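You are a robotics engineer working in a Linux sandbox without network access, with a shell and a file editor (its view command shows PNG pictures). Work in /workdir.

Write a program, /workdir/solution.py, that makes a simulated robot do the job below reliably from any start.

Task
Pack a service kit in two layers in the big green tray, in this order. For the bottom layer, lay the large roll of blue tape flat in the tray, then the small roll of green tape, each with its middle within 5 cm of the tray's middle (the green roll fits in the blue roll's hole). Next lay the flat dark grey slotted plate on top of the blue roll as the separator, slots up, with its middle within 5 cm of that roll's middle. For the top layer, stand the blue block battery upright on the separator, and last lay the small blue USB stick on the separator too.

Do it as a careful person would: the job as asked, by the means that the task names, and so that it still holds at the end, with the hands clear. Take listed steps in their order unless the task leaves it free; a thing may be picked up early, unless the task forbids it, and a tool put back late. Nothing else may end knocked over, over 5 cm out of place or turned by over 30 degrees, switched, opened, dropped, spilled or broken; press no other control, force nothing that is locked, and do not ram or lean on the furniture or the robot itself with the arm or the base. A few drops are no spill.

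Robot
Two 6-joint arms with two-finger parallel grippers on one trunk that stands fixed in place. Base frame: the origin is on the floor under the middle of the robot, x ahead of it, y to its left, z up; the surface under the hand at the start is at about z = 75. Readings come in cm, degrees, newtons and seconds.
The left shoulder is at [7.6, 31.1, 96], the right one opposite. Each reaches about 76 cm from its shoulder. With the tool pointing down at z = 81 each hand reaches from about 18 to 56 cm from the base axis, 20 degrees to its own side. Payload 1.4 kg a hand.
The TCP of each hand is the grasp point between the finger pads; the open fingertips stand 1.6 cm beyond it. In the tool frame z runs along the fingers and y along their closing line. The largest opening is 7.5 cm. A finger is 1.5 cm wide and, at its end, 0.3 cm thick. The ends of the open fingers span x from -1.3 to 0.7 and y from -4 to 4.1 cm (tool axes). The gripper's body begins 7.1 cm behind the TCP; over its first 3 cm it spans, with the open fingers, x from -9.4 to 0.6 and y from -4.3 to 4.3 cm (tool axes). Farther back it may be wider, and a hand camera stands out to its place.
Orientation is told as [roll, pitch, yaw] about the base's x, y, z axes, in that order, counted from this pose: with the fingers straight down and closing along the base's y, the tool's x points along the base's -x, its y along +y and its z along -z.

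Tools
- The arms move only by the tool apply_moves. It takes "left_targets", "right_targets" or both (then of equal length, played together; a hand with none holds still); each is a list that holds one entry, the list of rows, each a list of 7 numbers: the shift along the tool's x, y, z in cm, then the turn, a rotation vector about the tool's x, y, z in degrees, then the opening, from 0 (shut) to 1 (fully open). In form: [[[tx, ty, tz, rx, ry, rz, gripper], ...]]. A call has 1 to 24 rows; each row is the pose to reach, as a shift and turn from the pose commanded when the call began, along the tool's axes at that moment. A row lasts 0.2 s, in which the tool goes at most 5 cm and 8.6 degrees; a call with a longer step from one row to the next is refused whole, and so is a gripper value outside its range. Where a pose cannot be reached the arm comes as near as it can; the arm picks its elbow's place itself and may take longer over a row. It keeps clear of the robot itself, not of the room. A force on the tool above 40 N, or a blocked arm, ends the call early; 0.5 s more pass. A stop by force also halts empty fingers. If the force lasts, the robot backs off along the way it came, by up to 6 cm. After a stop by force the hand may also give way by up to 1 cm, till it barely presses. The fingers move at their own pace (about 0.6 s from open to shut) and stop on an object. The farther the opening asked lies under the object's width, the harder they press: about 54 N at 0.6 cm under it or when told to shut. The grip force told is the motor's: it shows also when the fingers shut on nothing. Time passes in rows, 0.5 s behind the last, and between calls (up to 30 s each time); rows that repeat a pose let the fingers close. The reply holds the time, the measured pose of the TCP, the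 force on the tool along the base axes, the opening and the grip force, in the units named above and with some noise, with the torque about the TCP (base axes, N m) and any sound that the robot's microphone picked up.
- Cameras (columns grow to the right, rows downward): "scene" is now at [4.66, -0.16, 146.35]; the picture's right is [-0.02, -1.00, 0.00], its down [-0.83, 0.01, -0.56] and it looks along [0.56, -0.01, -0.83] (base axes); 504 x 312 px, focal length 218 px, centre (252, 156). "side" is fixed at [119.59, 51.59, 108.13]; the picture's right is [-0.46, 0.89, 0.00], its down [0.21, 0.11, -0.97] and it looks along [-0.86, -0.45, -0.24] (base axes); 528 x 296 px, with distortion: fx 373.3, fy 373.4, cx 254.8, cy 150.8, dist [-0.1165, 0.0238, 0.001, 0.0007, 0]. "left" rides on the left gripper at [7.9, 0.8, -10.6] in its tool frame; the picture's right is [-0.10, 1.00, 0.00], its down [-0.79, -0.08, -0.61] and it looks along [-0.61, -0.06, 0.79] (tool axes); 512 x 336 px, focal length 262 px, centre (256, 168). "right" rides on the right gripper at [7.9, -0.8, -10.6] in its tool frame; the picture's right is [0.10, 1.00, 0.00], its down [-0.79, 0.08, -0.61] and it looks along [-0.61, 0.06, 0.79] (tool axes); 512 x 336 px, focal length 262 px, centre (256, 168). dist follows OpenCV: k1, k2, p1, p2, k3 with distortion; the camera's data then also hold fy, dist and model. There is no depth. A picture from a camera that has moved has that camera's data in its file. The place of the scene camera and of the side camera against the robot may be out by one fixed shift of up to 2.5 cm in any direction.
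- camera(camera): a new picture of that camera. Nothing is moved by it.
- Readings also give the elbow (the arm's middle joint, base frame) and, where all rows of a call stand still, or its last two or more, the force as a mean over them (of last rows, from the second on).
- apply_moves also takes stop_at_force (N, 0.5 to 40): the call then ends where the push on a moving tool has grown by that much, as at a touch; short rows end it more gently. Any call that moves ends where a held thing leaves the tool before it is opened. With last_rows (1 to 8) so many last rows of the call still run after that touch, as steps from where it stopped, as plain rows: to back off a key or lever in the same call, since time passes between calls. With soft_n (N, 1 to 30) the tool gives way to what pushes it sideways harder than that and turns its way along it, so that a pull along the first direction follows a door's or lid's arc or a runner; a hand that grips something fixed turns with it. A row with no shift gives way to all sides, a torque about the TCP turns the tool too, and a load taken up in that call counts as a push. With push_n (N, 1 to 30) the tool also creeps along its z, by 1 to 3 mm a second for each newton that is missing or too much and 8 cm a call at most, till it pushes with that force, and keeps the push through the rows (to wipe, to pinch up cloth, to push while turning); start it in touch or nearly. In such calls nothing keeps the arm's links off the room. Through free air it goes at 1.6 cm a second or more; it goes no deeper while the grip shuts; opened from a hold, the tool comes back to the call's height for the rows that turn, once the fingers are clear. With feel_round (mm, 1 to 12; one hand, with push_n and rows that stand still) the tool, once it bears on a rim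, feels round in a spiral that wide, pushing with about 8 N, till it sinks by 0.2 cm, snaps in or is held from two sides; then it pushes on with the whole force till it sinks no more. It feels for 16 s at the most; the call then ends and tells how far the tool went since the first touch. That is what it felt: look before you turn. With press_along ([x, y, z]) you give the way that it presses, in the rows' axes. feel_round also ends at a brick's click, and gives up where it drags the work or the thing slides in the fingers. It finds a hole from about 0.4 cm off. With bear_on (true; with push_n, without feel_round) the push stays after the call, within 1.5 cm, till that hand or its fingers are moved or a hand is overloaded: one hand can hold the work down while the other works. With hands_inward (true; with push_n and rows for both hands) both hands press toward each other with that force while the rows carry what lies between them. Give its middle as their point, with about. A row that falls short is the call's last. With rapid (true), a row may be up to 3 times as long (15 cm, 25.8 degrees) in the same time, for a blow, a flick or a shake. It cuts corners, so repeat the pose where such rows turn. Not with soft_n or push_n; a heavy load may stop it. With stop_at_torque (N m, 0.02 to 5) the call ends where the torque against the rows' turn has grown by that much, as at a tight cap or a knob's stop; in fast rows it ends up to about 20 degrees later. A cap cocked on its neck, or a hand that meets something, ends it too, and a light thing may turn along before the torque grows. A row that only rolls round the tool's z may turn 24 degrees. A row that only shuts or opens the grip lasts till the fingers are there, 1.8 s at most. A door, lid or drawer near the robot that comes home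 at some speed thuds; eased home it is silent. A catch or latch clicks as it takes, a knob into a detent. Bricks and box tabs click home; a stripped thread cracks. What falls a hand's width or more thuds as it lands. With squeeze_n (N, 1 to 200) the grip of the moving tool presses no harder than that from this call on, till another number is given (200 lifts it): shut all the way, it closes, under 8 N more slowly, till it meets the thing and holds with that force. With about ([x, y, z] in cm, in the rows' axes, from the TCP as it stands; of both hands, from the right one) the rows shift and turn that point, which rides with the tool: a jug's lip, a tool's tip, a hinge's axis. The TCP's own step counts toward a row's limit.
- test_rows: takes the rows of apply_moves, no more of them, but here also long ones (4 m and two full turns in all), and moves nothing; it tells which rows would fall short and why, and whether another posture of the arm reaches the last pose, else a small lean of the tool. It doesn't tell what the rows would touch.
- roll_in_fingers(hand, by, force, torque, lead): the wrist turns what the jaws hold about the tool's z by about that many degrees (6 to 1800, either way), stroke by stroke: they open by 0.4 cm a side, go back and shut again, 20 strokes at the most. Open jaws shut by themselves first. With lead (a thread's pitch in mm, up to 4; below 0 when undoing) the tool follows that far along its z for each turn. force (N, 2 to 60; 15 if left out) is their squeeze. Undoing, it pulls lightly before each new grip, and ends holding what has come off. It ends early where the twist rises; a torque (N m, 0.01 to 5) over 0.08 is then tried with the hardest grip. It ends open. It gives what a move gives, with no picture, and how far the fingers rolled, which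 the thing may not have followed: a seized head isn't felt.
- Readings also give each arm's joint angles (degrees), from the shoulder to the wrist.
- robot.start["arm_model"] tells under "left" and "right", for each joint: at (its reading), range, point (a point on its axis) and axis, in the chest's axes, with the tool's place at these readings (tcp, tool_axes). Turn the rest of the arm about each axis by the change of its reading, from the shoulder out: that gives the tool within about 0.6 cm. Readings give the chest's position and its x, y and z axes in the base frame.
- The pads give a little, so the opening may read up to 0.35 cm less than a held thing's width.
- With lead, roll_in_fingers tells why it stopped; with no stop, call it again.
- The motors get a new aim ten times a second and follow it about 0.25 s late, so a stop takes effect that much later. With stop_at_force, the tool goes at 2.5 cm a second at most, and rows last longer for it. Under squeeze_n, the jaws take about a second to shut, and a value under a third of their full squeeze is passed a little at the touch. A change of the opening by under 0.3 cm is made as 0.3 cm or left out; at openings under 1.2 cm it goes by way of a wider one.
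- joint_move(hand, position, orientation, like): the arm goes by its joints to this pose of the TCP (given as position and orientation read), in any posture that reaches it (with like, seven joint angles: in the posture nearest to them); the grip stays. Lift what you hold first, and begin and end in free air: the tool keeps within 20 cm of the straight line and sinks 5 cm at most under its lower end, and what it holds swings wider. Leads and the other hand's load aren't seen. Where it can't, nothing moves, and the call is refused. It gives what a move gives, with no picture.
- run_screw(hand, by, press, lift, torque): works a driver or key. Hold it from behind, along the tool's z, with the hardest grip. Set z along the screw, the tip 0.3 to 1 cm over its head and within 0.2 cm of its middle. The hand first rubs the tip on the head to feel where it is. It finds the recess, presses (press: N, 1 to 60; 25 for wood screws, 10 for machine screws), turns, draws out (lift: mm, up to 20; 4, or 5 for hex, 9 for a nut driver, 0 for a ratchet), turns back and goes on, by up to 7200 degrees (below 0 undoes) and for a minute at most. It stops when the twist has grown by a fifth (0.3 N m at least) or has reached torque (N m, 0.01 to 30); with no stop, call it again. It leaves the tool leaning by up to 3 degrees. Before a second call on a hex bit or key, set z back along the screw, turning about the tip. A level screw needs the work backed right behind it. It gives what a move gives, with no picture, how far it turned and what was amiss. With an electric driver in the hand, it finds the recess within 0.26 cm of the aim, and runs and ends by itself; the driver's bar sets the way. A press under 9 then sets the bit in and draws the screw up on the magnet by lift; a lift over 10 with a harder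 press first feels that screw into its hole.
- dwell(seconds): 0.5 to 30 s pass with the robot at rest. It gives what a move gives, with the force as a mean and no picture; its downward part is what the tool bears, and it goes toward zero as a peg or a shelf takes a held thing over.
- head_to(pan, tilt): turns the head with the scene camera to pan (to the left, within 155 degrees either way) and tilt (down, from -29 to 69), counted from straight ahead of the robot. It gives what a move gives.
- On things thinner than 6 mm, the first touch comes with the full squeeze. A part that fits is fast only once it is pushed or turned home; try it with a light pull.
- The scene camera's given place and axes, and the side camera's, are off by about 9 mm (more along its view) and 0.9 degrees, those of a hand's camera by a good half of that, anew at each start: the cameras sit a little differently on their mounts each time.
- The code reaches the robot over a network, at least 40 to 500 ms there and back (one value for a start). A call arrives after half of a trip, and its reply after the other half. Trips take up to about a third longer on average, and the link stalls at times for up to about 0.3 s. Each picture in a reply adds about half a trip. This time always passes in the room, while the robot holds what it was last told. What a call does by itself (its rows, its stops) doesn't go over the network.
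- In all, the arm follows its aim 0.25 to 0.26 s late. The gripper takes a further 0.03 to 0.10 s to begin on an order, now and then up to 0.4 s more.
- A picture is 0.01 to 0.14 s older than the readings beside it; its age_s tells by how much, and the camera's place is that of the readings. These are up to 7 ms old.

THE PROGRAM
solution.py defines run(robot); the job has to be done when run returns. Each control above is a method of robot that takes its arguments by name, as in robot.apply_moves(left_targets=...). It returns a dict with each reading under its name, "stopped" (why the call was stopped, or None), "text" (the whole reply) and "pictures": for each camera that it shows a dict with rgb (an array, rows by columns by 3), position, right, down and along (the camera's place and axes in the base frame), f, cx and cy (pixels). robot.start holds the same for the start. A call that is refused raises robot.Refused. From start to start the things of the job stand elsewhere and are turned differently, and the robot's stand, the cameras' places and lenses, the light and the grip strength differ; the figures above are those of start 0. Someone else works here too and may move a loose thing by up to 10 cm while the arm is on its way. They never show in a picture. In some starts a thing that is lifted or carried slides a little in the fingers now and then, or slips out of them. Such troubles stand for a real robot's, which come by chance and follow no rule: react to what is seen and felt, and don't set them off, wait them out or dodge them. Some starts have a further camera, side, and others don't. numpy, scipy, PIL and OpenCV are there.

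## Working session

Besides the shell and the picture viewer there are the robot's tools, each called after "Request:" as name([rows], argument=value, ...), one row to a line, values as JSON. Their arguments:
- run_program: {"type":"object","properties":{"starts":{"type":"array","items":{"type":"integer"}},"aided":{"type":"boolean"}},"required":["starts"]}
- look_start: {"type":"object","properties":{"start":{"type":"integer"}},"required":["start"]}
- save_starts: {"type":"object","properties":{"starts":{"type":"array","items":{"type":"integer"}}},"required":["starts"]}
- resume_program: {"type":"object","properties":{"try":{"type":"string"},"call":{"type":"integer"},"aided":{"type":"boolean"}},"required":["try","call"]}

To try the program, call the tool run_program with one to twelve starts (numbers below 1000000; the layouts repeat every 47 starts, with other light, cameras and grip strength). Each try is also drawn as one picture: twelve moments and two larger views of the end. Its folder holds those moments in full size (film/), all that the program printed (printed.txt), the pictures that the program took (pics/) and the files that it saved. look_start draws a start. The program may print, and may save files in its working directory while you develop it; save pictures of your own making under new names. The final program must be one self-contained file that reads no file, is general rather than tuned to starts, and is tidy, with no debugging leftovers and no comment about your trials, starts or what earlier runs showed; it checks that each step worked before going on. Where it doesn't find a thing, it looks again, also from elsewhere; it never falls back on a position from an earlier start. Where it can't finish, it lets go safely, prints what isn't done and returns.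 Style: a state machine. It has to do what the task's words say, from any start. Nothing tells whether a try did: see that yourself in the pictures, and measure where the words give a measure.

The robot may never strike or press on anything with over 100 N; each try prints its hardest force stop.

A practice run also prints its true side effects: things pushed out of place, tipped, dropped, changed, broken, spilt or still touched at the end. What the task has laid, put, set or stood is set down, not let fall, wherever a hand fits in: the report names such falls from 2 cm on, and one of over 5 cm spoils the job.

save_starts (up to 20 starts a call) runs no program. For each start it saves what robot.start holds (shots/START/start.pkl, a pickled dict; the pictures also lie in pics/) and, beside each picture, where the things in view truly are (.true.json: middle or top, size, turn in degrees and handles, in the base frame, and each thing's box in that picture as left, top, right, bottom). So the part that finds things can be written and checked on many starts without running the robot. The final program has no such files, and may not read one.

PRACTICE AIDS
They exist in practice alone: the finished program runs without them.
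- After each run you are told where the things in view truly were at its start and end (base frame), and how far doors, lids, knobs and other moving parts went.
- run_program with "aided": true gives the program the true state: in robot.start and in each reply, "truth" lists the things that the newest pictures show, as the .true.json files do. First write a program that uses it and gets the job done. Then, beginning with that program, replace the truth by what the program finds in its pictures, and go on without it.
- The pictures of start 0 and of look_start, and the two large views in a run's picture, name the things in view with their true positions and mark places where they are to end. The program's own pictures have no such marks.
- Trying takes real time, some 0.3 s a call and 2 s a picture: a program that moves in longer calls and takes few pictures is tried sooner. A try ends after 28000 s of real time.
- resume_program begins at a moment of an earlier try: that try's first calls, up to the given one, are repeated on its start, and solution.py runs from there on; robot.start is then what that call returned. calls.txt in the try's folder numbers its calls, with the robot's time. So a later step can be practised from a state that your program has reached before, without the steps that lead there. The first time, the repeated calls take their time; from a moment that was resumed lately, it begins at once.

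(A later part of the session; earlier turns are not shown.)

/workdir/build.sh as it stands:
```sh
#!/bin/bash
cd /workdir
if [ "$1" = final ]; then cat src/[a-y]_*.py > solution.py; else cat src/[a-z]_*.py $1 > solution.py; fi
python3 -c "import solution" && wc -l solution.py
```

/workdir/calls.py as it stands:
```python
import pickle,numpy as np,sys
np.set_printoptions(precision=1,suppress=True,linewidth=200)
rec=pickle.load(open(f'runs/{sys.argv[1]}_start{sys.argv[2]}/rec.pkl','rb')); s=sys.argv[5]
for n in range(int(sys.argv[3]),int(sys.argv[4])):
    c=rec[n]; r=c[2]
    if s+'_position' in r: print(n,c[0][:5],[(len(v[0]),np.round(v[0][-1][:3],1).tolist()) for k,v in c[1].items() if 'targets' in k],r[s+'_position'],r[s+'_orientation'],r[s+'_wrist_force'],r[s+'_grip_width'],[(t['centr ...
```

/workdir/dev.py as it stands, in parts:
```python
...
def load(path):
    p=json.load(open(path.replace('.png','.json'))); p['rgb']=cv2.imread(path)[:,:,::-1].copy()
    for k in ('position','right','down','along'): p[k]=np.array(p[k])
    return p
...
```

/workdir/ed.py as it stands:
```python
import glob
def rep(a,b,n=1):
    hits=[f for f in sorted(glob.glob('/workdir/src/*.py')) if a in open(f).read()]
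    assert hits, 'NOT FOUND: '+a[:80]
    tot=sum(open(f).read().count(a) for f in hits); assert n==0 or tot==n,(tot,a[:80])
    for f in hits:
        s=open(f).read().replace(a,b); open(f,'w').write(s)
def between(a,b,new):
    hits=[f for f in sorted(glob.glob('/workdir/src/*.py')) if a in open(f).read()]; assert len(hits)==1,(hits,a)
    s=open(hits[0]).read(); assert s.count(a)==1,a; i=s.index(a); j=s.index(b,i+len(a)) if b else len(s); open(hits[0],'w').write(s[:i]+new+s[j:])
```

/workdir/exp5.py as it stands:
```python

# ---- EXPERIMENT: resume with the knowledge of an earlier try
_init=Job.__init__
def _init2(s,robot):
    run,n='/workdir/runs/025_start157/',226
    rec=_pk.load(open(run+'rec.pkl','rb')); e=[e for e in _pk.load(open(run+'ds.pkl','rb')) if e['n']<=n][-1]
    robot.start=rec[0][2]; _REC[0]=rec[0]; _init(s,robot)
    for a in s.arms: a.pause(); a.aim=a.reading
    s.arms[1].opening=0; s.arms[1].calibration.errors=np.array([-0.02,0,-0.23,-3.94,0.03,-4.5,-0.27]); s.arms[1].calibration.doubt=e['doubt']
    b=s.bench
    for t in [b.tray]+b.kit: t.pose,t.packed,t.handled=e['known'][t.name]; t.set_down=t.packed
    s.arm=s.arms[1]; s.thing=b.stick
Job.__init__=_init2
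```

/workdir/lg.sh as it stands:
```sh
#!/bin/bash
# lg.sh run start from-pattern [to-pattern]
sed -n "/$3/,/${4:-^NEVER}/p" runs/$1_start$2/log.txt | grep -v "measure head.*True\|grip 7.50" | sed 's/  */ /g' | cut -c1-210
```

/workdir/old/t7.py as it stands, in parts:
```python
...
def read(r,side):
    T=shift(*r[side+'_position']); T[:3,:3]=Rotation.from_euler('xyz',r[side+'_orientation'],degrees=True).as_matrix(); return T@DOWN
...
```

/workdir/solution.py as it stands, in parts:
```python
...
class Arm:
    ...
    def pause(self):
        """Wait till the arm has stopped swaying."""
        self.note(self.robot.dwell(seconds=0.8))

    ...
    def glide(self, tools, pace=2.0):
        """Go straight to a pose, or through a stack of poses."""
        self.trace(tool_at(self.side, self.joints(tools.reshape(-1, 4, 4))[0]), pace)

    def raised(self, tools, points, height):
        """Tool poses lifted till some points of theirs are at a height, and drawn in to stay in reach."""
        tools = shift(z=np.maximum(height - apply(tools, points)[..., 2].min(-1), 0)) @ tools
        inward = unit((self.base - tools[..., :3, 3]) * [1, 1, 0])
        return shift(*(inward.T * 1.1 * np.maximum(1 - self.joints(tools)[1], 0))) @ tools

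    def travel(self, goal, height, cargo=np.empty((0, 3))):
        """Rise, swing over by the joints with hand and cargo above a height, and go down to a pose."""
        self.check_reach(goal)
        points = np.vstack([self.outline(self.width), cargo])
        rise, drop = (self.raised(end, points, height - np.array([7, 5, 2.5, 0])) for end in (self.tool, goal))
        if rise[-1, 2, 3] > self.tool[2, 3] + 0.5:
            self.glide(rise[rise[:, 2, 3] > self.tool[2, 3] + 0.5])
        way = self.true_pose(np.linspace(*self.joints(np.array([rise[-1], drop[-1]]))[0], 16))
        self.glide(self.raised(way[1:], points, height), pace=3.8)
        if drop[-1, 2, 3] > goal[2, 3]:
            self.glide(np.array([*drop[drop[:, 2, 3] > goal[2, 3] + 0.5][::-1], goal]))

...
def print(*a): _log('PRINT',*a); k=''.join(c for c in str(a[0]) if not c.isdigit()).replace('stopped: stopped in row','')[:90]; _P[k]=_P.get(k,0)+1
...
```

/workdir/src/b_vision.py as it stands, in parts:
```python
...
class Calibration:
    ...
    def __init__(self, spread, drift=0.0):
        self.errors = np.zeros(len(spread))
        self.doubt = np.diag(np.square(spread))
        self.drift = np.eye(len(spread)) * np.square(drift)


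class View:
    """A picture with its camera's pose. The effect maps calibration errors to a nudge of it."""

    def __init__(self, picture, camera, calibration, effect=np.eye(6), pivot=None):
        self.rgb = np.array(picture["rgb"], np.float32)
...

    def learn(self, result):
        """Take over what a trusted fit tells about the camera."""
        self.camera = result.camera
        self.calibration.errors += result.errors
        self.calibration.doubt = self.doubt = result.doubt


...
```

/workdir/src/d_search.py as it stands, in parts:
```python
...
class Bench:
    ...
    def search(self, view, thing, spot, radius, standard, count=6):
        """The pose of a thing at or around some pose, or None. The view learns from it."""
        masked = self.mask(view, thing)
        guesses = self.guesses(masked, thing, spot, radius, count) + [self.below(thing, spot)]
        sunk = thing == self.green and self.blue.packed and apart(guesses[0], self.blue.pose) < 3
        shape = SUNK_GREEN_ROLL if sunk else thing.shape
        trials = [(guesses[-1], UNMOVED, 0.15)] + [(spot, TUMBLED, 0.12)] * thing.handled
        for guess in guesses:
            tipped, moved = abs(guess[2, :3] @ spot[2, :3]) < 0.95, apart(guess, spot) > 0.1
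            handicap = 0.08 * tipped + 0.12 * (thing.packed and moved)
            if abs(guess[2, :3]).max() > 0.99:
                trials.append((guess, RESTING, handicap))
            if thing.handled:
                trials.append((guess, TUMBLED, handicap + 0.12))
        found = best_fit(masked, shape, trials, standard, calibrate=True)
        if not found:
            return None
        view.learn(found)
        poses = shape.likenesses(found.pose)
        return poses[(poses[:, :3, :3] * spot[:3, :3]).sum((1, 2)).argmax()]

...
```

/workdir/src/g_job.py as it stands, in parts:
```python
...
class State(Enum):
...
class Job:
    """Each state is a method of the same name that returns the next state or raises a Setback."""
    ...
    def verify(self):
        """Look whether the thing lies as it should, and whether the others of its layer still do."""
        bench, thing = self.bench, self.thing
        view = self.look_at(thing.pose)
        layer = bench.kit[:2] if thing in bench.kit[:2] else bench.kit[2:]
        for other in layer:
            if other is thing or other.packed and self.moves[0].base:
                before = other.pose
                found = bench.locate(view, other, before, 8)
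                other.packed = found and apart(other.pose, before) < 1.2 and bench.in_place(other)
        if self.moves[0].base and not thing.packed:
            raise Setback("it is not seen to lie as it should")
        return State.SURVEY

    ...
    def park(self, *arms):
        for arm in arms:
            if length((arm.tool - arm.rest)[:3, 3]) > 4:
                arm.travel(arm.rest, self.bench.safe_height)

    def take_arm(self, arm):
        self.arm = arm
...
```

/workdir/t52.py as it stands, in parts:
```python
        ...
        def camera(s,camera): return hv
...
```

```bash
cd /workdir && python3 - <<'E'
from ed import *
rep('''        self.drift = np.eye(len(spread)) * np.square(drift)
''','''        self.drift = np.eye(len(spread)) * np.square(drift)
        self.lasting = self.errors, self.doubt

    def revert(self):
        """Forget what small things have told, since its errors would add up."""
        self.errors, self.doubt = self.lasting
''')
rep('''    def learn(self, result):
        """Take over what a trusted fit tells about the camera."""
        self.camera = result.camera
        self.calibration.errors += result.errors
        self.calibration.doubt = self.doubt = result.doubt
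''','''    def learn(self, result, lasting):
        """Take over what a trusted fit tells about the camera."""
        calibration, self.camera, self.doubt = self.calibration, result.camera, result.doubt
        calibration.errors, calibration.doubt = calibration.errors + result.errors, result.doubt
        if lasting:
            calibration.lasting = calibration.errors, calibration.doubt
''')
rep("view.learn(found)","view.learn(found, lasting=shape.large)")
rep('''                arm.travel(arm.rest, self.bench.safe_height)
''','''                arm.travel(arm.rest, self.bench.safe_height)
            arm.calibration.revert()
''')
E
sed -i "s/s.arms\[1\].calibration.doubt=e\['doubt'\]/c=s.arms[1].calibration; c.doubt=e['doubt']-c.drift; c.lasting=c.errors,c.doubt; s.head.aligned=True/" exp5.py; ./build.sh exp5.py
```

```text
1780 solution.py
```

Request:
resume_program(try="025_start157", call=226, aided=true)

```text
start 157: the program ran to its end; ended at 912 s after 312 calls; force stops 0; side effects: none; picture: runs/027_start157/film.png
truly, at the start (base frame, cm): masking tape middle [63.5, 31.4, 76.2], turned -71.0 degrees; pass crate top [43.5, 5.9, 75.4], turned -1.0 degrees; insulating tape middle [30.6, 37.5, 75.9], turned 9.0 degrees; memory tray middle [40.7, -36.7, 75.5], turned 136.0 degrees; block battery middle [51.3, -18.2, 77.4], turned -140.0 degrees; usb stick middle [66.2, -13.2, 75.4], turned -179.0 degrees; pass tray middle [43.5, 5.9, 78.5], turned -1.0 degrees; bench brush middle [60.0, -38.0, 76.7], turned -90.0 degrees
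truly, at the end (base frame, cm): masking tape middle [42.7, 5.3, 76.6], turned -93.0 degrees; pass crate top [43.2, 7.2, 75.4], turned 3.0 degrees; memory tray middle [43.5, 5.4, 78.4], turned -112.0 degrees; block battery middle [43.1, 8.3, 81.3], turned -112.0 degrees; usb stick middle [42.1, 2.5, 79.4], turned -180.0 degrees; bench brush middle [60.0, -38.0, 76.7], turned -90.0 degrees; lot book middle [60.5, -52.0, 75.3], turned -90.0 degrees
```

```bash
cd /workdir && ./lg.sh 027 157 SURVEY | grep -v "SURVEY\|INSPECT\|RECOVER\|settle\|PLAN\|battery" | cut -c1-150; ./build.sh
```

```text
[10] measure hand USB stick True 0.93/1.0/0.95/0 [70.2 -7.15 75.45] yaw -171 tilt 0 ERR [-0.2 -0.05 0.05] yaw -0 truetilt 0
[13] measure hand USB stick True 0.93/1.0/0.95/0 [70.05 -7.06 75.45] yaw -172 tilt 0 ERR [-0.35 0.04 0.05] yaw -1 truetilt 0
[13] tug cost 1.92 [43.71 -9.86 81.61] [0. 3. 0.] lean 15.00 [26.61 41.18 85.96 43.85 96.83 31.16]
[13] SLIDE_TRAY USB stick
[17] grip 0.00 0.39
[33] grip 5.00 5.01
[45] measure hand USB stick True 0.93/1.0/0.91/0 [70. -7.13 75.45] yaw -171 tilt 0 ERR [-0.4 -0.03 0.05] yaw 0 truetilt 0
[45] tug cost 2.67 [43.91 -7.6 81.61] [0. 3. 0.] lean 15.00 [29.07 43.71 81.26 46.15 97.32 33.31]
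[45] SLIDE_TRAY USB stick
[49] grip 0.00 0.39
[65] grip 5.00 5.01
[77] measure hand USB stick True 0.98/1.0/0.94/0 [70.37 -6.96 75.45] yaw -172 tilt 0 ERR [-0.03 0.14 0.05] yaw -1 truetilt 0
[77] tug cost 1.93 [44.03 -4.84 81.61] [0. 3. 0.] lean 15.00 [31.93 47.33 74.81 49.4 97.89 35.9 ]
[77] SLIDE_TRAY USB stick
[81] grip 0.00 0.39
[97] grip 5.00 5.01
[111] measure hand USB stick True 0.93/1.0/0.92/0 [69.89 -7.13 75.45] yaw -171 tilt 0 ERR [-0.51 -0.03 0.05] yaw 0 truetilt 0
[111] tug cost 15.82 [70.95 -5.92 76.24] [-2.75 -4.76 0. ] lean 60.00 [ 16.08 81.24 49.26 -1.48 61.39 -103.66]
[111] TUG USB stick
[115] confirm USB stick True 1.00/1.0/0.91/0 [70.01 -6.89 75.45] yaw -171 tilt 0 ERR [-0.39 0.21 0.05] yaw -0 truetilt 0
[125] touch [ 0.06 -1.11 0.25 0.2 0.12 0.11]
[134] measure hand USB stick True 0.98/1.0/0.92/0 [ 69.38 -10.08 75.45] yaw -175 tilt 0 ERR [ 0.28 -0.08 0.05] yaw -1 truetilt 0
[134] tug cost 7.65 [ 72.18 -10.53 76.35] [-5.5 0. 0. ] lean 55.00 [ 17.85 80.12 48.35 1.08 84.04 -89.72]
[134] TUG USB stick
[139] confirm USB stick True 1.00/1.0/0.86/1 [ 68.7 -10.15 75.45] yaw -175 tilt 0 ERR [-0.4 -0.15 0.05] yaw -1 truetilt 0
[150] touch [ 0.21 -1.24 0.04 0.19 0.03 0.01]
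[159] measure hand USB stick True 1.00/1.0/0.89/0 [ 66.69 -10.3 75.45] yaw -175 tilt 0 ERR [-0.01 0.1 0.05] yaw -1 truetilt 0
[159] tug cost 6.16 [67.46 -8.82 76.45] [-2.75 -4.76 0. ] lean 50.00 [12.88 74.9 50.6 9.52 80.28 56.26]
[159] TUG USB stick
[163] confirm USB stick True 0.93/1.0/0.95/0 [ 66.07 -10.1 75.45] yaw -175 tilt 0 ERR [-0.63 0.3 0.05] yaw -1 truetilt 0
[181] touch [ 0.28 -0.91 -0. 0.24 0.07 -0.19]
[189] measure hand USB stick True 0.93/1.0/0.95/0 [ 64.59 -13.92 75.45] yaw -174 tilt 0 ERR [-0.51 -0.12 0.05] yaw -1 truetilt 0
[189] plan right cost 4.55 lean 40.00 w 1.76 open 5.53 skew 12.00 q [13.99 69.67 51.21 23.44 87.36 1.48] [ 51.88 54.94 68.27 37.78 123.46 56.65] place
[189] GRASP USB stick
[193] confirm USB stick True 0.93/1.0/0.87/0 [ 64.34 -13.57 75.45] yaw -174 tilt 0 ERR [-0.76 0.23 0.05] yaw -1 truetilt 0
[204] touch [-0.14 0.45 -0.22 -0.02 -0. -0.14]
[205] grip 0.00 1.68
[205] CARRY USB stick
[208] SET_DOWN USB stick
[210] heldfit 1.00/0.3/0.62/0 d [ 0.12 0.66 0.05 -0.05 -0.01 -0.06] [42.72 9.16 82.3 ] yaw 173 tilt 1 ERR [-0.58 0.46 0.3 ] yaw -1 truetilt 1
[210] measure hand slotted plate True 0.89/0.5/0.45/2 [44.62 10.84 78.4 ] yaw 64 tilt 0 ERR [ 0.42 -0.16 0. ] yaw -180 truetilt 0
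[216] heldfit 1.00/0.3/0.67/0 d [ 0.06 0.34 -0.08 -0.07 0. 0.03] [42.74 8.52 80.51] yaw 177 tilt 1 ERR [-0.46 0.12 0.21] yaw -0 truetilt 2
[216] measure hand slotted plate True 0.88/0.5/0.44/0 [44.18 11.07 78.4 ] yaw 64 tilt 0 ERR [-0.02 0.07 0. ] yaw -180 truetilt 0
[227] touch [ 1.54 -1.29 0.19 0.14 0.21 0.22]
[236] grip 3.28 3.28
[237] VERIFY USB stick
[242] measure hand slotted plate True 0.94/0.9/0.84/1 [43.97 11.07 78.4 ] yaw 65 tilt 0 ERR [-0.23 0.07 0. ] yaw -179 truetilt 0
[242] measure hand USB stick True 1.00/1.0/0.88/0 [42.34 8.31 79.35] yaw 178 tilt 0 ERR [-0.26 0.11 -0.05] yaw 1 truetilt 0
[245] FINISH USB stick
[246] SLIDE_TRAY USB stick
[250] grip 0.00 0.39
[265] grip 5.00 5.01
[277] measure hand USB stick True 1.00/1.0/0.97/0 [42.27 5.19 79.35] yaw 178 tilt 0 ERR [-0.33 0.09 -0.05] yaw 1 truetilt 0
[279] FINISH USB stick
[280] SLIDE_TRAY USB stick
[284] grip 0.00 0.39
[297] grip 5.00 4.96
[309] measure hand USB stick True 1.00/1.0/0.90/0 [41.8 2.63 79.35] yaw -178 tilt 0 ERR [-0.3 0.13 -0.05] yaw 2 truetilt 0
[311] FINISH USB stick
[312] cal [0. 0. 0. 0. 0. 0. 0.]
[312] cal [-0.04 -0.02 -0.24 -3.94 -0.15 -6.43 -0.36]
[312] final green tray [43.55 7.04 78.5 ] yaw 4 tilt 0 ERR [ 0.35 -0.16 -0. ] yaw 1 truetilt 0
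[312] final blue roll [42.88 5.63 76.65] yaw -27 tilt 0 ERR [0.18 0.33 0.05] yaw 66 truetilt 0
[312] final green roll [42.91 6.02 76.35] yaw -42 tilt 0
[312] final slotted plate [43.2 5.39 78.4 ] yaw 68 tilt 0 ERR [-0.3 -0.01 -0. ] yaw -180 truetilt 0
[312] final USB stick [41.8 2.63 79.35] yaw -178 tilt 0 ERR [-0.3 0.13 -0.05] yaw 2 truetilt 0
[312] cpu 73.70
1767 solution.py
```

```bash
cd /workdir && cat > exp6.py <<'E'

# ---- EXPERIMENT: resume early in a try
_init=Job.__init__
def _init2(s,robot):
    rec=_pk.load(open('/workdir/runs/025_start237/rec.pkl','rb'))
    robot.start=rec[0][2]; _REC[0]=rec[0]; _init(s,robot)
    for a in s.arms: a.pause(); a.aim=a.reading
Job.__init__=_init2
_ins=Job.inspect
Job.inspect=lambda s: State.FINISH if s.thing is s.bench.green else _ins(s)
E
./build.sh exp6.py
```

```text
1777 solution.py
```

Request:
resume_program(try="025_start237", call=11, aided=true)

```text
start 237: the program ran to its end; ended at 159 s after 75 calls; force stops 0; side effects: none; picture: runs/028_start237/film.png
truly, at the start (base frame, cm): masking tape middle [71.8, 30.5, 76.2], turned -115.0 degrees; pass crate top [48.1, 3.7, 75.4], turned -8.0 degrees; insulating tape middle [43.3, 33.9, 75.9], turned 29.0 degrees; memory tray middle [42.8, -23.3, 75.5], turned 88.0 degrees; block battery middle [56.7, -35.1, 77.4], turned 127.0 degrees; usb stick middle [73.7, -20.7, 75.4], turned 179.0 degrees; pass tray middle [48.1, 3.7, 78.5], turned -8.0 degrees; bench brush middle [65.0, -38.0, 76.7], turned -90.0 degrees
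truly, at the end (base frame, cm): masking tape middle [46.3, 2.0, 76.6], turned -149.0 degrees; pass crate top [48.1, 3.5, 75.4], turned -8.0 degrees; insulating tape middle [43.3, 33.9, 75.9], turned 29.0 degrees; memory tray middle [42.8, -23.3, 75.5], turned 88.0 degrees; block battery middle [56.7, -35.1, 77.4], turned 127.0 degrees; usb stick middle [73.7, -20.7, 75.4], turned 179.0 degrees
truly, parts that move: parts scale tare button slides from 0 (shut) to 2 (open) mm: -0 at the start, -0 to -0 on the way, -0 at the end
1x Not done: the green roll is not packed. | 1x Not done: the slotted plate is not packed. | 1x Not done: the battery is not packed. | 1x Not done: the USB stick is not packed.
```

```bash
cd /workdir && ./lg.sh 028 237 SURVEY | grep -v "SURVEY\|INSPECT\|RECOVER\|PLAN\|battery" | cut -c1-150; ./build.sh final; awk 'length>120' solution.py; python3 -m pyflakes solution.py 2>&1 | head; python3 - <<'E'
import ast,re,collections
s=open('/workdir/solution.py').read(); t=ast.parse(s)
names=set()
for n in ast.walk(t):
    if isinstance(n,(ast.FunctionDef,ast.ClassDef)): names.add(n.name)
    elif isinstance(n,ast.Name) and isinstance(n.ctx,ast.Store): names.add(n.id)
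    elif isinstance(n,ast.Attribute) and isinstance(n.ctx,ast.Store): names.add(n.attr)
    elif isinstance(n,ast.alias): names.add(n.asname or n.name)
used=collections.Counter([n.id for n in ast.walk(t) if isinstance(n,ast.Name) and isinstance(n.ctx,ast.Load)]+[n.attr for n in ast.walk(t) if isinstance(n,ast.Attribute) and isinstance(n.ctx,ast.Load)])
print([n for n in names if not used[n]])
for f in ast.walk(t):
    if isinstance(f,ast.FunctionDef):
        st={n.id for n in ast.walk(f) if isinstance(n,ast.Name) and isinstance(n.ctx,ast.Store)}|{a.arg for a in f.args.args}
        ld={n.id for n in ast.walk(f) if isinstance(n,ast.Name) and isinstance(n.ctx,ast.Load)}
        if st-ld-{'_','self'}: print(f.name,st-ld-{'_','self'})
E
```

```text
[9] measure hand blue roll True 1.00/1.0/1.00/2 [76.86 23.1 76.25] yaw -0 tilt 0 ERR [ 0.26 -0.3 0.05] yaw 114 truetilt 0
[10] measure head blue roll False none None
[10] measure head blue roll False none [76.86 23.1 76.25]
[10] tug cost 8.69 [74.35 23.5 77.25] [-5.5 0. 0. ] lean 50.00 [ 4.51 74.84 45.05 9.15 76.77 -38.56]
[10] TUG blue roll
[14] confirm blue roll True 1.00/0.9/0.92/1 [76.95 23.85 76.25] yaw -0 tilt 0 ERR [0.35 0.45 0.05] yaw 114 truetilt 0
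[15] settle [0.02 0.01 0.02]
[27] touch [-0.34 -3.66 -0.03 0.89 -0.07 -0.11]
[35] measure hand blue roll True 1.00/1.0/1.00/0 [73.03 23.71 76.25] yaw 0 tilt 0 ERR [ 0.23 -0.09 0.05] yaw 113 truetilt 0
[36] plan left cost 1.74 lean 45.00 w 1.80 open 4.40 skew 0.00 q [ 3.53 71.62 47.54 14.78 101.43 14.49] [ 30.49 35.31 119.67 -22.32 93.79 6.52] place 
[36] GRASP blue roll
[40] confirm blue roll True 0.99/0.9/0.91/0 [73.1 23.96 76.25] yaw 0 tilt 0 ERR [0.3 0.16 0.05] yaw 113 truetilt 0
[42] settle [-0.19 0.05 -0.09]
[43] settle [ 0.17 -0.01 -0.08]
[44] grip 0.00 1.83
[44] CARRY blue roll
[47] SET_DOWN blue roll
[49] heldfit 0.97/0.7/0.69/0 d [-0.1 -0.33 -0.01 0.37 -0.08 -0.03] [46.21 2.68 78.62] yaw -38 tilt 1 ERR [ 0.31 -0.22 -0.08] yaw 111 truetilt 1
[54] settle [0.03 0.02 0.04]
[56] heldfit 0.99/0.7/0.69/0 d [-0.01 -0.05 -0. -0.01 0.01 0. ] [46.21 2.33 77.78] yaw -38 tilt 0 ERR [ 0.31 -0.17 -0.02] yaw 111 truetilt 1
[58] settle [ 0.08 -0.04 0.05]
[66] touch [-0.99 -1.35 0.09 0.41 -0.33 0.02]
[67] grip 3.43 3.43
[68] VERIFY blue roll
[73] measure hand blue roll True 1.00/1.0/0.99/0 [46.61 1.89 76.65] yaw -38 tilt 0 ERR [ 0.31 -0.11 0.05] yaw 111 truetilt 0
[75] FINISH green roll
[75] PRINT Not done: the green roll is not packed.
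[75] PRINT Not done: the slotted plate is not packed.
[75] PRINT Not done: the USB stick is not packed.
[75] cal [ 0. 0.08 0.08 2.39 1.96 -1.01 0.02]
[75] cal [0. 0. 0. 0. 0. 0. 0.]
[75] final green tray [48.01 3.37 78.5 ] yaw -8 tilt 0 ERR [-0.09 -0.13 0. ] yaw -0 truetilt 0
[75] final blue roll [46.61 1.89 76.65] yaw -38 tilt 0 ERR [ 0.31 -0.11 0.05] yaw 111 truetilt 0
[75] final green roll [43.45 33.95 75.95] yaw 0 tilt 0 ERR [0.15 0.05 0.05] yaw -29 truetilt 0
[75] final slotted plate [ 42.66 -23.35 75.5 ] yaw 88 tilt 0 ERR [-0.14 -0.05 -0. ] yaw -0 truetilt 0
[75] cpu 14.38
1691 solution.py
python3.13: No module named pyflakes
['__init__', '__eq__', '__getitem__', '_', 'tug', 'inspect', 'grasp', 'verify', 'recover', 'plan', 'survey', 'carry', 'finish', 'slide_tray']
edges {'eye', 'fine'}
looks_right {'pose', 'view'}
right_way_round {'view'}
edges {'fine'}
grips {'pose'}
edges {'fine'}
grips {'pose'}
grips {'pose'}
edges {'fine'}
```

```bash
cd /workdir && python3 calls.py 028 237 10 75 left 'pass tray' | cut -c1-200 | awk '{k=$(NF-3); if(k!=p)print prev"\n"$0; p=k; prev=$0}'; python3 - <<'E'
import glob,pickle,numpy as np
for d in sorted(glob.glob('runs/02[1-5]_*')):
    rec=pickle.load(open(d+'/rec.pkl','rb')); last=None; out=[]
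    for n,(k,a,r) in enumerate(rec):
        if isinstance(r,dict):
            for t in r.get('truth') or []:
                if t['name']=='pass tray':
                    c=np.array(t['centre'])
                    if last is not None and abs(c-last).max()>0.05: out.append((n,round(float(np.linalg.norm(c-last)),1)))
                    last=c
    if out: print(d,out[:8])
E
```

```text
11 apply [(14, [-10.4, 1.1, 11.7])] [73.83, 23.5, 88.11] [31.2, -44.1, -62.1] [1.6, -0.5, 1.3] 0.0 [([48.1, 3.7, 78.5], -8.0, 0)]
29 apply [(9, [-7.1, 4.7, -4.5])] [69.37, 24.46, 84.57] [35.9, -45.6, -67.0] [0.0, 0.2, -2.0] 0.0 [([48.1, 3.7, 78.5], -8.0, 0)]
30 apply [(23, [12.8, -6.8, -46.8])] [26.42, 42.27, 99.49] [-0.1, 0.6, 24.4] [0.8, -0.4, 0.3] 0.0 []
30 apply [(23, [12.8, -6.8, -46.8])] [26.42, 42.27, 99.49] [-0.1, 0.6, 24.4] [0.8, -0.4, 0.3] 0.0 []
32 apply [(16, [-24.7, -21.3, 6.3])] [57.13, 33.58, 93.16] [-0.1, -32.4, -34.3] [-7.8, -1.7, -1.7] 0.0 [([48.1, 3.7, 78.5], -8.0, 0)]
45 apply [(9, [-6.6, -0.1, -6.5])] [70.51, 28.66, 84.44] [-2.3, -43.8, 16.7] [2.7, -0.3, -2.9] 1.83 [([48.1, 3.7, 78.5], -8.0, 0)]
46 apply [(16, [20.2, -15.2, -20.6])] [46.98, 7.04, 85.84] [-2.9, -44.4, -20.7] [4.6, -2.0, -2.2] 1.83 [([48.1, 3.5, 78.5], -8.0, 0)]
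72 dwell [] [44.5, 6.2, 89.54] [0.3, -12.8, -78.2] [-3.6, 3.4, 0.4] 7.44 [([48.1, 3.5, 78.5], -8.0, 0)]
74 apply [(23, [35.9, -10.7, -18.7])] [26.43, 42.41, 99.46] [0.1, 0.6, 24.5] [2.2, 0.5, 0.8] 7.44 []
runs/024_start190 [(211, 0.1), (212, 0.1), (213, 0.1), (214, 0.6), (215, 0.1), (216, 0.2), (217, 0.1), (218, 0.8)]
runs/025_start157 [(240, 0.1), (248, 0.1), (249, 0.2), (250, 0.1), (251, 0.2), (252, 0.2), (253, 0.4), (254, 0.3)]
runs/025_start241 [(197, 0.1), (205, 0.1), (206, 0.4), (207, 0.1), (208, 0.5), (209, 0.1), (210, 0.8), (211, 0.1)]
```

```bash
cd /workdir && python3 - <<'E'
from ed import *
rep('''        self.glide(self.raised(way[1:], points, height), pace=3.8)
''','''        sag = np.minimum(np.arange(15)[::-1] / 3, 1)  # allowed for while the arm is in full swing
        self.glide(self.raised(way[1:], points, height + sag), pace=3.8)
''')
rep('''"it is not seen to lie as it should"''','''"it needs another look"''')
E
./build.sh final; cp -r src old/src_029
```

```text
1692 solution.py
```

Request:
run_program(starts=[36,37,38,39,40,41,42,43,44,45,46])

```text
start 36: the program ran to its end; ended at 484 s after 261 calls; force stops 0; side effects: none; picture: runs/029_start36/film.png
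truly, at the start (base frame, cm): masking tape middle [51.9, 29.3, 76.2], turned -151.0 degrees; pass crate top [49.4, -2.5, 75.4], turned -17.0 degrees; insulating tape middle [36.1, 34.7, 75.9], turned 119.0 degrees; memory tray middle [34.4, -39.5, 75.5], turned 107.0 degrees; block battery middle [53.8, -32.7, 77.4], turned 48.0 degrees; usb stick middle [61.8, -35.3, 75.4], turned 144.0 degrees; pass tray middle [49.4, -2.5, 78.5], turned -17.0 degrees; bench brush middle [55.0, -43.0, 76.7], turned -90.0 degrees
truly, at the end (base frame, cm): masking tape middle [48.4, -2.9, 76.6], turned -165.0 degrees; pass crate top [49.4, -2.5, 75.4], turned -17.0 degrees; insulating tape middle [48.2, -3.2, 76.3], turned 103.0 degrees; memory tray middle [48.7, -3.2, 78.4], turned -143.0 degrees; block battery middle [50.4, 0.3, 81.3], turned 36.0 degrees; usb stick middle [45.2, -4.4, 79.4], turned 154.0 degrees; bench brush middle [55.0, -43.0, 76.7], turned -90.0 degrees; lot book middle [55.5, -57.0, 75.3], turned -90.0 degrees
truly, parts that move: parts scale tare button slides from 0 (shut) to 2 (open) mm: -0 at the start, -0 to -0 on the way, -0 at the end

start 37: the program ran to its end; ended at 368 s after 268 calls; force stops 0; side effects: none; picture: runs/029_start37/film.png
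truly, at the start (base frame, cm): masking tape middle [58.1, 41.7, 76.2], turned 167.0 degrees; pass crate top [47.5, 8.6, 75.4], turned -3.0 degrees; insulating tape middle [35.5, 39.9, 75.9], turned 166.0 degrees; memory tray middle [36.8, -27.2, 75.5], turned 114.0 degrees; block battery middle [52.2, -36.4, 77.4], turned 74.0 degrees; usb stick middle [63.8, -17.4, 75.4], turned -55.0 degrees; pass tray middle [47.5, 8.6, 78.5], turned -3.0 degrees
truly, at the end (base frame, cm): masking tape middle [46.3, 7.1, 76.6], turned 120.0 degrees; pass crate top [47.5, 8.6, 75.4], turned -3.0 degrees; insulating tape middle [46.1, 7.6, 76.3], turned 114.0 degrees; memory tray middle [46.8, 7.1, 78.4], turned -123.0 degrees; block battery middle [49.2, 7.6, 81.3], turned 148.0 degrees; usb stick middle [45.7, 4.4, 79.4], turned -54.0 degrees; bench brush middle [60.0, -38.0, 76.7], turned -90.0 degrees; lot book middle [60.5, -52.0, 75.3], turned -90.0 degrees

start 38: the program ran to its end; ended at 403 s after 256 calls; force stops 0; side effects: none; picture: runs/029_start38/film.png
truly, at the start (base frame, cm): masking tape middle [52.9, 40.2, 76.2], turned -71.0 degrees; pass crate top [48.0, 4.7, 75.4], turned -160.0 degrees; insulating tape middle [33.5, 42.5, 75.9], turned 49.0 degrees; memory tray middle [42.9, -29.7, 75.5], turned -179.0 degrees; block battery middle [62.7, -23.2, 77.4], turned 21.0 degrees; usb stick middle [69.8, -26.4, 75.4], turned -18.0 degrees; pass tray middle [48.0, 4.7, 78.5], turned -160.0 degrees; bench brush middle [60.0, -38.0, 76.7], turned -90.0 degrees
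truly, at the end (base frame, cm): masking tape middle [46.1, 3.2, 76.6], turned -114.0 degrees; pass crate top [48.0, 4.7, 75.4], turned -160.0 degrees; insulating tape middle [45.7, 3.1, 76.3], turned -5.0 degrees; memory tray middle [46.5, 2.7, 78.4], turned -162.0 degrees; block battery middle [49.2, 5.7, 81.3], turned 19.0 degrees; usb stick middle [44.1, 2.6, 79.4], turned 66.0 degrees; bench brush middle [60.0, -38.0, 76.7], turned -90.0 degrees; lot book middle [60.5, -52.0, 75.3], turned -90.0 degrees
blue roll, grasp: it is no longer where it was

start 39: the program ran to its end; ended at 499 s after 276 calls; force stops 0; side effects: none; picture: runs/029_start39/film.png
truly, at the start (base frame, cm): masking tape middle [52.9, 50.7, 76.2], turned -171.0 degrees; pass crate top [52.1, 9.1, 75.4], turned 176.0 degrees; insulating tape middle [36.2, 41.2, 75.9], turned -109.0 degrees; memory tray middle [34.6, -28.6, 75.5], turned 151.0 degrees; block battery middle [54.2, -26.6, 77.4], turned -82.0 degrees; usb stick middle [50.6, -15.0, 75.4], turned -7.0 degrees; pass tray middle [52.1, 9.1, 78.5], turned 176.0 degrees; bench brush middle [60.0, -33.0, 76.7], turned -90.0 degrees
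truly, at the end (base frame, cm): masking tape middle [50.5, 7.1, 76.6], turned 145.0 degrees; pass crate top [52.1, 9.1, 75.4], turned 176.0 degrees; insulating tape middle [50.6, 7.5, 76.3], turned -163.0 degrees; memory tray middle [51.2, 6.9, 78.4], turned -126.0 degrees; block battery middle [51.6, 10.5, 81.3], turned -36.0 degrees; usb stick middle [47.8, 6.9, 79.4], turned 9.0 degrees; bench brush middle [60.0, -33.0, 76.7], turned -90.0 degrees; lot book middle [60.5, -47.0, 75.3], turned -90.0 degrees
truly, parts that move: parts scale tare button slides from 0 (shut) to 2 (open) mm: -0 at the start, -0 to -0 on the way, -0 at the end
slotted plate, grasp: it is no longer where it was

start 40: the program ran to its end; ended at 328 s after 232 calls; force stops 0; side effects: none; picture: runs/029_start40/film.png
truly, at the start (base frame, cm): masking tape middle [54.5, 31.3, 76.2], turned -178.0 degrees; pass crate top [48.7, 1.7, 75.4], turned 18.0 degrees; insulating tape middle [35.6, 29.3, 75.9], turned 55.0 degrees; memory tray middle [36.9, -40.2, 75.5], turned 174.0 degrees; block battery middle [55.0, -34.2, 77.4], turned -13.0 degrees; usb stick middle [59.8, -30.2, 75.4], turned -178.0 degrees; pass tray middle [48.7, 1.7, 78.5], turned 18.0 degrees; bench brush middle [55.0, -43.0, 76.7], turned -90.0 degrees
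truly, at the end (base frame, cm): masking tape middle [46.8, 0.5, 76.6], turned 142.0 degrees; pass crate top [48.7, 1.7, 75.4], turned 18.0 degrees; insulating tape middle [46.5, 0.2, 76.3], turned 29.0 degrees; memory tray middle [46.9, -0.1, 78.4], turned -155.0 degrees; block battery middle [47.6, 2.3, 81.3], turned 25.0 degrees; usb stick middle [47.7, -2.6, 79.4], turned 138.0 degrees; bench brush middle [55.0, -43.0, 76.7], turned -90.0 degrees; lot book middle [55.5, -57.0, 75.3], turned -90.0 degrees

start 41: the program ran to its end; ended at 851 s after 392 calls; force stops 0; side effects: none; picture: runs/029_start41/film.png
truly, at the start (base frame, cm): masking tape middle [63.9, 31.0, 76.2], turned 179.0 degrees; pass crate top [45.4, 7.5, 75.4], turned -1.0 degrees; insulating tape middle [44.6, 47.0, 75.9], turned 172.0 degrees; memory tray middle [35.2, -28.4, 75.5], turned 92.0 degrees; block battery middle [65.1, -11.9, 77.4], turned 93.0 degrees; usb stick middle [75.5, -12.2, 75.4], turned -170.0 degrees; pass tray middle [45.4, 7.5, 78.5], turned -1.0 degrees
truly, at the end (base frame, cm): masking tape middle [44.3, 4.8, 76.6], turned 134.0 degrees; pass crate top [45.4, 7.5, 75.4], turned -1.0 degrees; insulating tape middle [43.9, 4.5, 76.3], turned 112.0 degrees; memory tray middle [44.5, 4.2, 78.4], turned 68.0 degrees; block battery middle [47.4, 6.7, 81.3], turned 159.0 degrees; usb stick middle [80.1, -11.2, 75.4], turned -156.0 degrees; bench brush middle [60.0, -33.0, 76.7], turned -90.0 degrees; lot book middle [60.5, -47.0, 75.3], turned -90.0 degrees
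truly, parts that move: parts scale tare button slides from 0 (shut) to 2 (open) mm: -0 at the start, -0 to -0 on the way, -0 at the end
battery, tug: the right arm does not follow its aim
battery, grasp: the right arm does not reach there
battery, tug: the right hand is held up
USB stick, plan: there is no way to get at it
USB stick, plan: there is no way to get at it
USB stick, plan: there is no way to get at it
USB stick, plan: there is no way to get at it
USB stick, plan: there is no way to get at it
USB stick, plan: there is no way to get at it
USB stick, plan: there is no way to get at it
USB stick, plan: there is no way to get at it
USB stick, plan: there is no way to get at it
USB stick, plan: there is no way to get at it
USB stick, plan: there is no way to get at it
USB stick, plan: there is no way to get at it
USB stick, plan: there is no way to get at it
USB stick, plan: there is no way to get at it
USB stick, plan: there is no way to get at it
USB stick, plan: there is no way to get at it
USB stick, plan: there is no way to get at it
USB stick, plan: there is no way to get at it
USB stick, plan: there is no way to get at it
USB stick, plan: there is no way to get at it
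Not done: the USB stick is not packed.

start 42: the program ran to its end; ended at 627 s after 380 calls; force stops 0; side effects: none; picture: runs/029_start42/film.png
truly, at the start (base frame, cm): masking tape middle [59.3, 37.7, 76.2], turned -71.0 degrees; pass crate top [50.1, 0.1, 75.4], turned -94.0 degrees; insulating tape middle [36.7, 34.2, 75.9], turned 8.0 degrees; memory tray middle [44.4, -37.1, 75.5], turned -155.0 degrees; block battery middle [62.1, -34.2, 77.4], turned -152.0 degrees; usb stick middle [70.9, -18.8, 75.4], turned 125.0 degrees; pass tray middle [50.1, 0.1, 78.5], turned -94.0 degrees; bench brush middle [65.0, -43.0, 76.7], turned -90.0 degrees
truly, at the end (base frame, cm): masking tape middle [48.8, 0.9, 76.6], turned -101.0 degrees; pass crate top [50.0, 2.5, 75.4], turned -93.0 degrees; insulating tape middle [49.0, 1.3, 76.3], turned -53.0 degrees; memory tray middle [48.6, 1.1, 78.4], turned -150.0 degrees; block battery middle [52.2, 1.3, 81.3], turned -150.0 degrees; usb stick middle [50.0, -1.0, 79.4], turned 135.0 degrees; bench brush middle [65.0, -43.0, 76.7], turned -90.0 degrees
slotted plate, carry: stopped in row 13 (right hand): the held thing left the tool; the commanded pose is now the measured one
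USB stick, grasp: the fingers did not get hold of it

start 43: the program ran to its end; ended at 854 s after 501 calls; force stops 0; side effects: none; picture: runs/029_start43/film.png
truly, at the start (base frame, cm): masking tape middle [52.0, 42.8, 76.2], turned 26.0 degrees; pass crate top [45.9, 8.5, 75.4], turned -96.0 degrees; insulating tape middle [36.7, 49.0, 75.9], turned 13.0 degrees; memory tray middle [36.3, -28.1, 75.5], turned 142.0 degrees; block battery middle [52.3, -20.1, 77.4], turned 52.0 degrees; usb stick middle [68.0, -3.5, 75.4], turned 53.0 degrees; pass tray middle [45.9, 8.5, 78.5], turned -96.0 degrees
truly, at the end (base frame, cm): masking tape middle [46.2, 6.9, 76.6], turned -7.0 degrees; pass crate top [46.5, 9.6, 75.4], turned -93.0 degrees; insulating tape middle [46.2, 7.3, 76.3], turned -49.0 degrees; memory tray middle [46.7, 6.5, 78.4], turned -145.0 degrees; block battery middle [47.1, 8.8, 81.3], turned 34.0 degrees; usb stick middle [46.4, 4.2, 79.4], turned 35.0 degrees; bench brush middle [60.0, -33.0, 76.7], turned -90.0 degrees; lot book middle [60.5, -47.0, 75.3], turned -90.0 degrees; pass tray middle [46.5, 9.6, 78.5], turned -93.0 degrees
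truly, parts that move: parts scale tare button slides from 0 (shut) to 2 (open) mm: -0 at the start, -0 to -0 on the way, -0 at the end

start 44: the program ran to its end; ended at 407 s after 281 calls; force stops 0; side effects: none; picture: runs/029_start44/film.png
truly, at the start (base frame, cm): masking tape middle [65.7, 32.3, 76.2], turned 102.0 degrees; pass crate top [43.2, 4.3, 75.4], turned 175.0 degrees; insulating tape middle [37.3, 39.5, 75.9], turned 61.0 degrees; memory tray middle [40.4, -32.3, 75.5], turned 97.0 degrees; block battery middle [60.1, -19.7, 77.4], turned -40.0 degrees; usb stick middle [72.0, -33.0, 75.4], turned 1.0 degrees; pass tray middle [43.2, 4.3, 78.5], turned 175.0 degrees; bench brush middle [60.0, -38.0, 76.7], turned -90.0 degrees
truly, at the end (base frame, cm): masking tape middle [42.9, 3.5, 76.6], turned 38.0 degrees; pass crate top [43.2, 4.3, 75.4], turned 175.0 degrees; insulating tape middle [43.2, 3.9, 76.3], turned 14.0 degrees; memory tray middle [43.6, 3.1, 78.4], turned -133.0 degrees; block battery middle [47.0, 4.4, 81.3], turned -42.0 degrees; usb stick middle [42.8, 0.9, 79.4], turned -21.0 degrees; bench brush middle [60.0, -38.0, 76.7], turned -90.0 degrees; lot book middle [60.5, -52.0, 75.3], turned -90.0 degrees
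truly, parts that move: parts scale tare button slides from 0 (shut) to 2 (open) mm: -0 at the start, -0 to -0 on the way, -0 at the end
USB stick, grasp: it is no longer where it was

start 45: the program ran to its end; ended at 482 s after 311 calls; force stops 0; side effects: none; picture: runs/029_start45/film.png
truly, at the start (base frame, cm): masking tape middle [63.5, 35.3, 76.2], turned -4.0 degrees; pass crate top [58.4, 3.3, 75.4], turned -76.0 degrees; insulating tape middle [39.7, 33.9, 75.9], turned -114.0 degrees; memory tray middle [41.2, -34.7, 75.5], turned -175.0 degrees; block battery middle [56.5, -35.5, 77.4], turned -1.0 degrees; usb stick middle [67.7, -23.7, 75.4], turned -36.0 degrees; pass tray middle [58.4, 3.3, 78.5], turned -76.0 degrees; bench brush middle [65.0, -38.0, 76.7], turned -90.0 degrees
truly, at the end (base frame, cm): masking tape middle [56.3, 1.7, 76.6], turned -37.0 degrees; pass crate top [58.4, 3.3, 75.4], turned -76.0 degrees; insulating tape middle [56.5, 2.2, 76.3], turned -161.0 degrees; memory tray middle [57.1, 1.4, 78.4], turned -153.0 degrees; block battery middle [58.3, 0.2, 81.3], turned 29.0 degrees; usb stick middle [53.3, 2.6, 79.4], turned -86.0 degrees; bench brush middle [65.0, -38.0, 76.7], turned -90.0 degrees
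truly, parts that move: parts scale tare button slides from 0 (shut) to 2 (open) mm: -0 at the start, -0 to -0 on the way, -0 at the end

start 46: the program ran to its end; ended at 504 s after 348 calls; force stops 1, the hardest at 44 N; side effects: none; picture: runs/029_start46/film.png
truly, at the start (base frame, cm): masking tape middle [72.1, 36.1, 76.2], turned -159.0 degrees; pass crate top [51.3, 12.1, 75.4], turned 179.0 degrees; insulating tape middle [48.2, 50.6, 75.9], turned -24.0 degrees; memory tray middle [40.5, -22.4, 75.5], turned -24.0 degrees; block battery middle [58.6, -23.1, 77.4], turned 141.0 degrees; usb stick middle [60.9, -11.7, 75.4], turned -16.0 degrees; pass tray middle [51.3, 12.1, 78.5], turned 179.0 degrees; bench brush middle [65.0, -33.0, 76.7], turned -90.0 degrees
truly, at the end (base frame, cm): masking tape middle [49.8, 9.8, 76.6], turned 151.0 degrees; pass crate top [51.3, 12.1, 75.4], turned 179.0 degrees; insulating tape middle [49.6, 9.5, 76.3], turned -68.0 degrees; memory tray middle [49.5, 10.0, 78.4], turned 58.0 degrees; block battery middle [49.1, 12.7, 81.3], turned -121.0 degrees; usb stick middle [50.0, 7.8, 79.4], turned 58.0 degrees
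blue roll, set_down: stopped in row 2 (left hand): the force on the tool passed its limit at 44 N (the readings are from after the stop); the commanded pose is now the measured one
blue roll, set_down: the left hand is held up
green roll, grasp: it is no longer where it was
```

View /workdir/runs/029_start41/film.png

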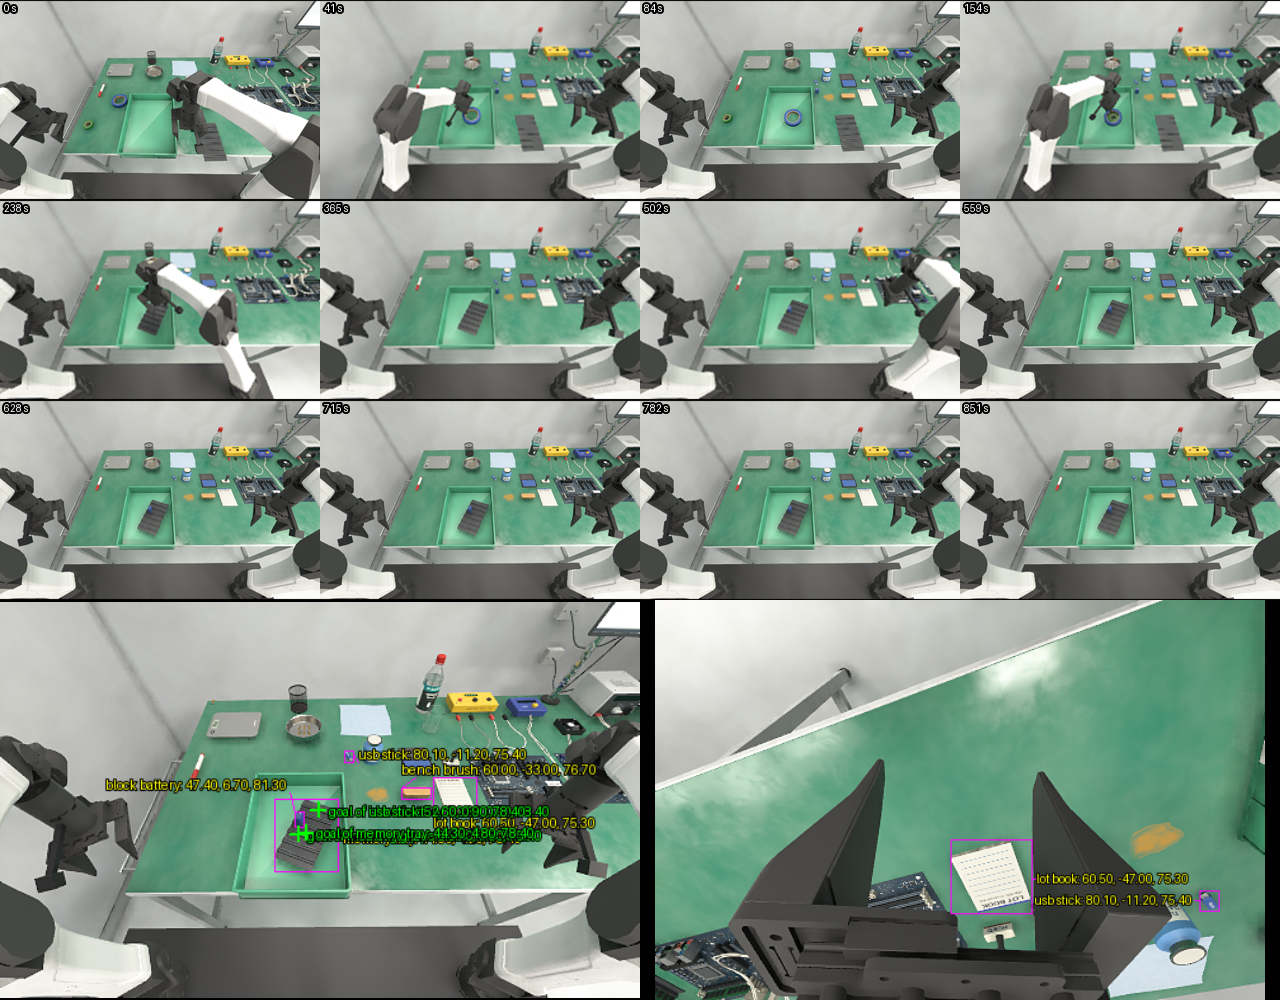

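```bash
cd /workdir && cp solution.py old/solution_029_final.py && ./build.sh && ls runs/029_start41 runs/029_start41/pics | head -100 | tr '\n' ' '
```

```text
1768 solution.py
runs/029_start41: calls.txt film film.png pics printed.txt solution.py  runs/029_start41/pics: 000_left.json 000_left.png 000_right.json 000_right.png 000_scene.json 000_scene.png 000_side.json 000_side.png 005_scene.json 005_scene.png 009_left.json 009_left.png 010_scene.json 010_scene.png 015_left.json 015_left.png 029_left.json 029_left.png 037_left.json 037_left.png 062_left.json 062_left.png 065_scene.json 065_scene.png 069_left.json 069_left.png 074_left.json 074_left.png 084_left.json 084_left.png 092_left.json 092_left.png 130_left.json 130_left.png 133_scene.json 133_scene.png 136_right.json 136_right.png 141_right.json 141_right.png 158_right.json 158_right.png 166_right.json 166_right.png 187_right.json 187_right.png 189_scene.json 189_scene.png 192_right.json 192_right.png 197_right.json 197_right.png 212_scene.json 212_scene.png 216_right.json 216_right.png 221_right.json 221_right.png 224_scene.json 224_scene.png 228_right.json 228_right.png 233_right.json 233_right.png 243_scene.json 243_scene.png 247_right.json 247_right.png 252_right.json 252_right.png 260_right.json 260_right.png 265_right.json 265_right.png 285_right.json 285_right.png 288_scene.json 288_scene.png 291_right.json 291_right.png 294_right.json 294_right.png 300_right.json 300_right.png 318_scene.json 318_scene.png 322_right.json 322_right.png 324_scene.json 324_scene.png 328_right.json 
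```

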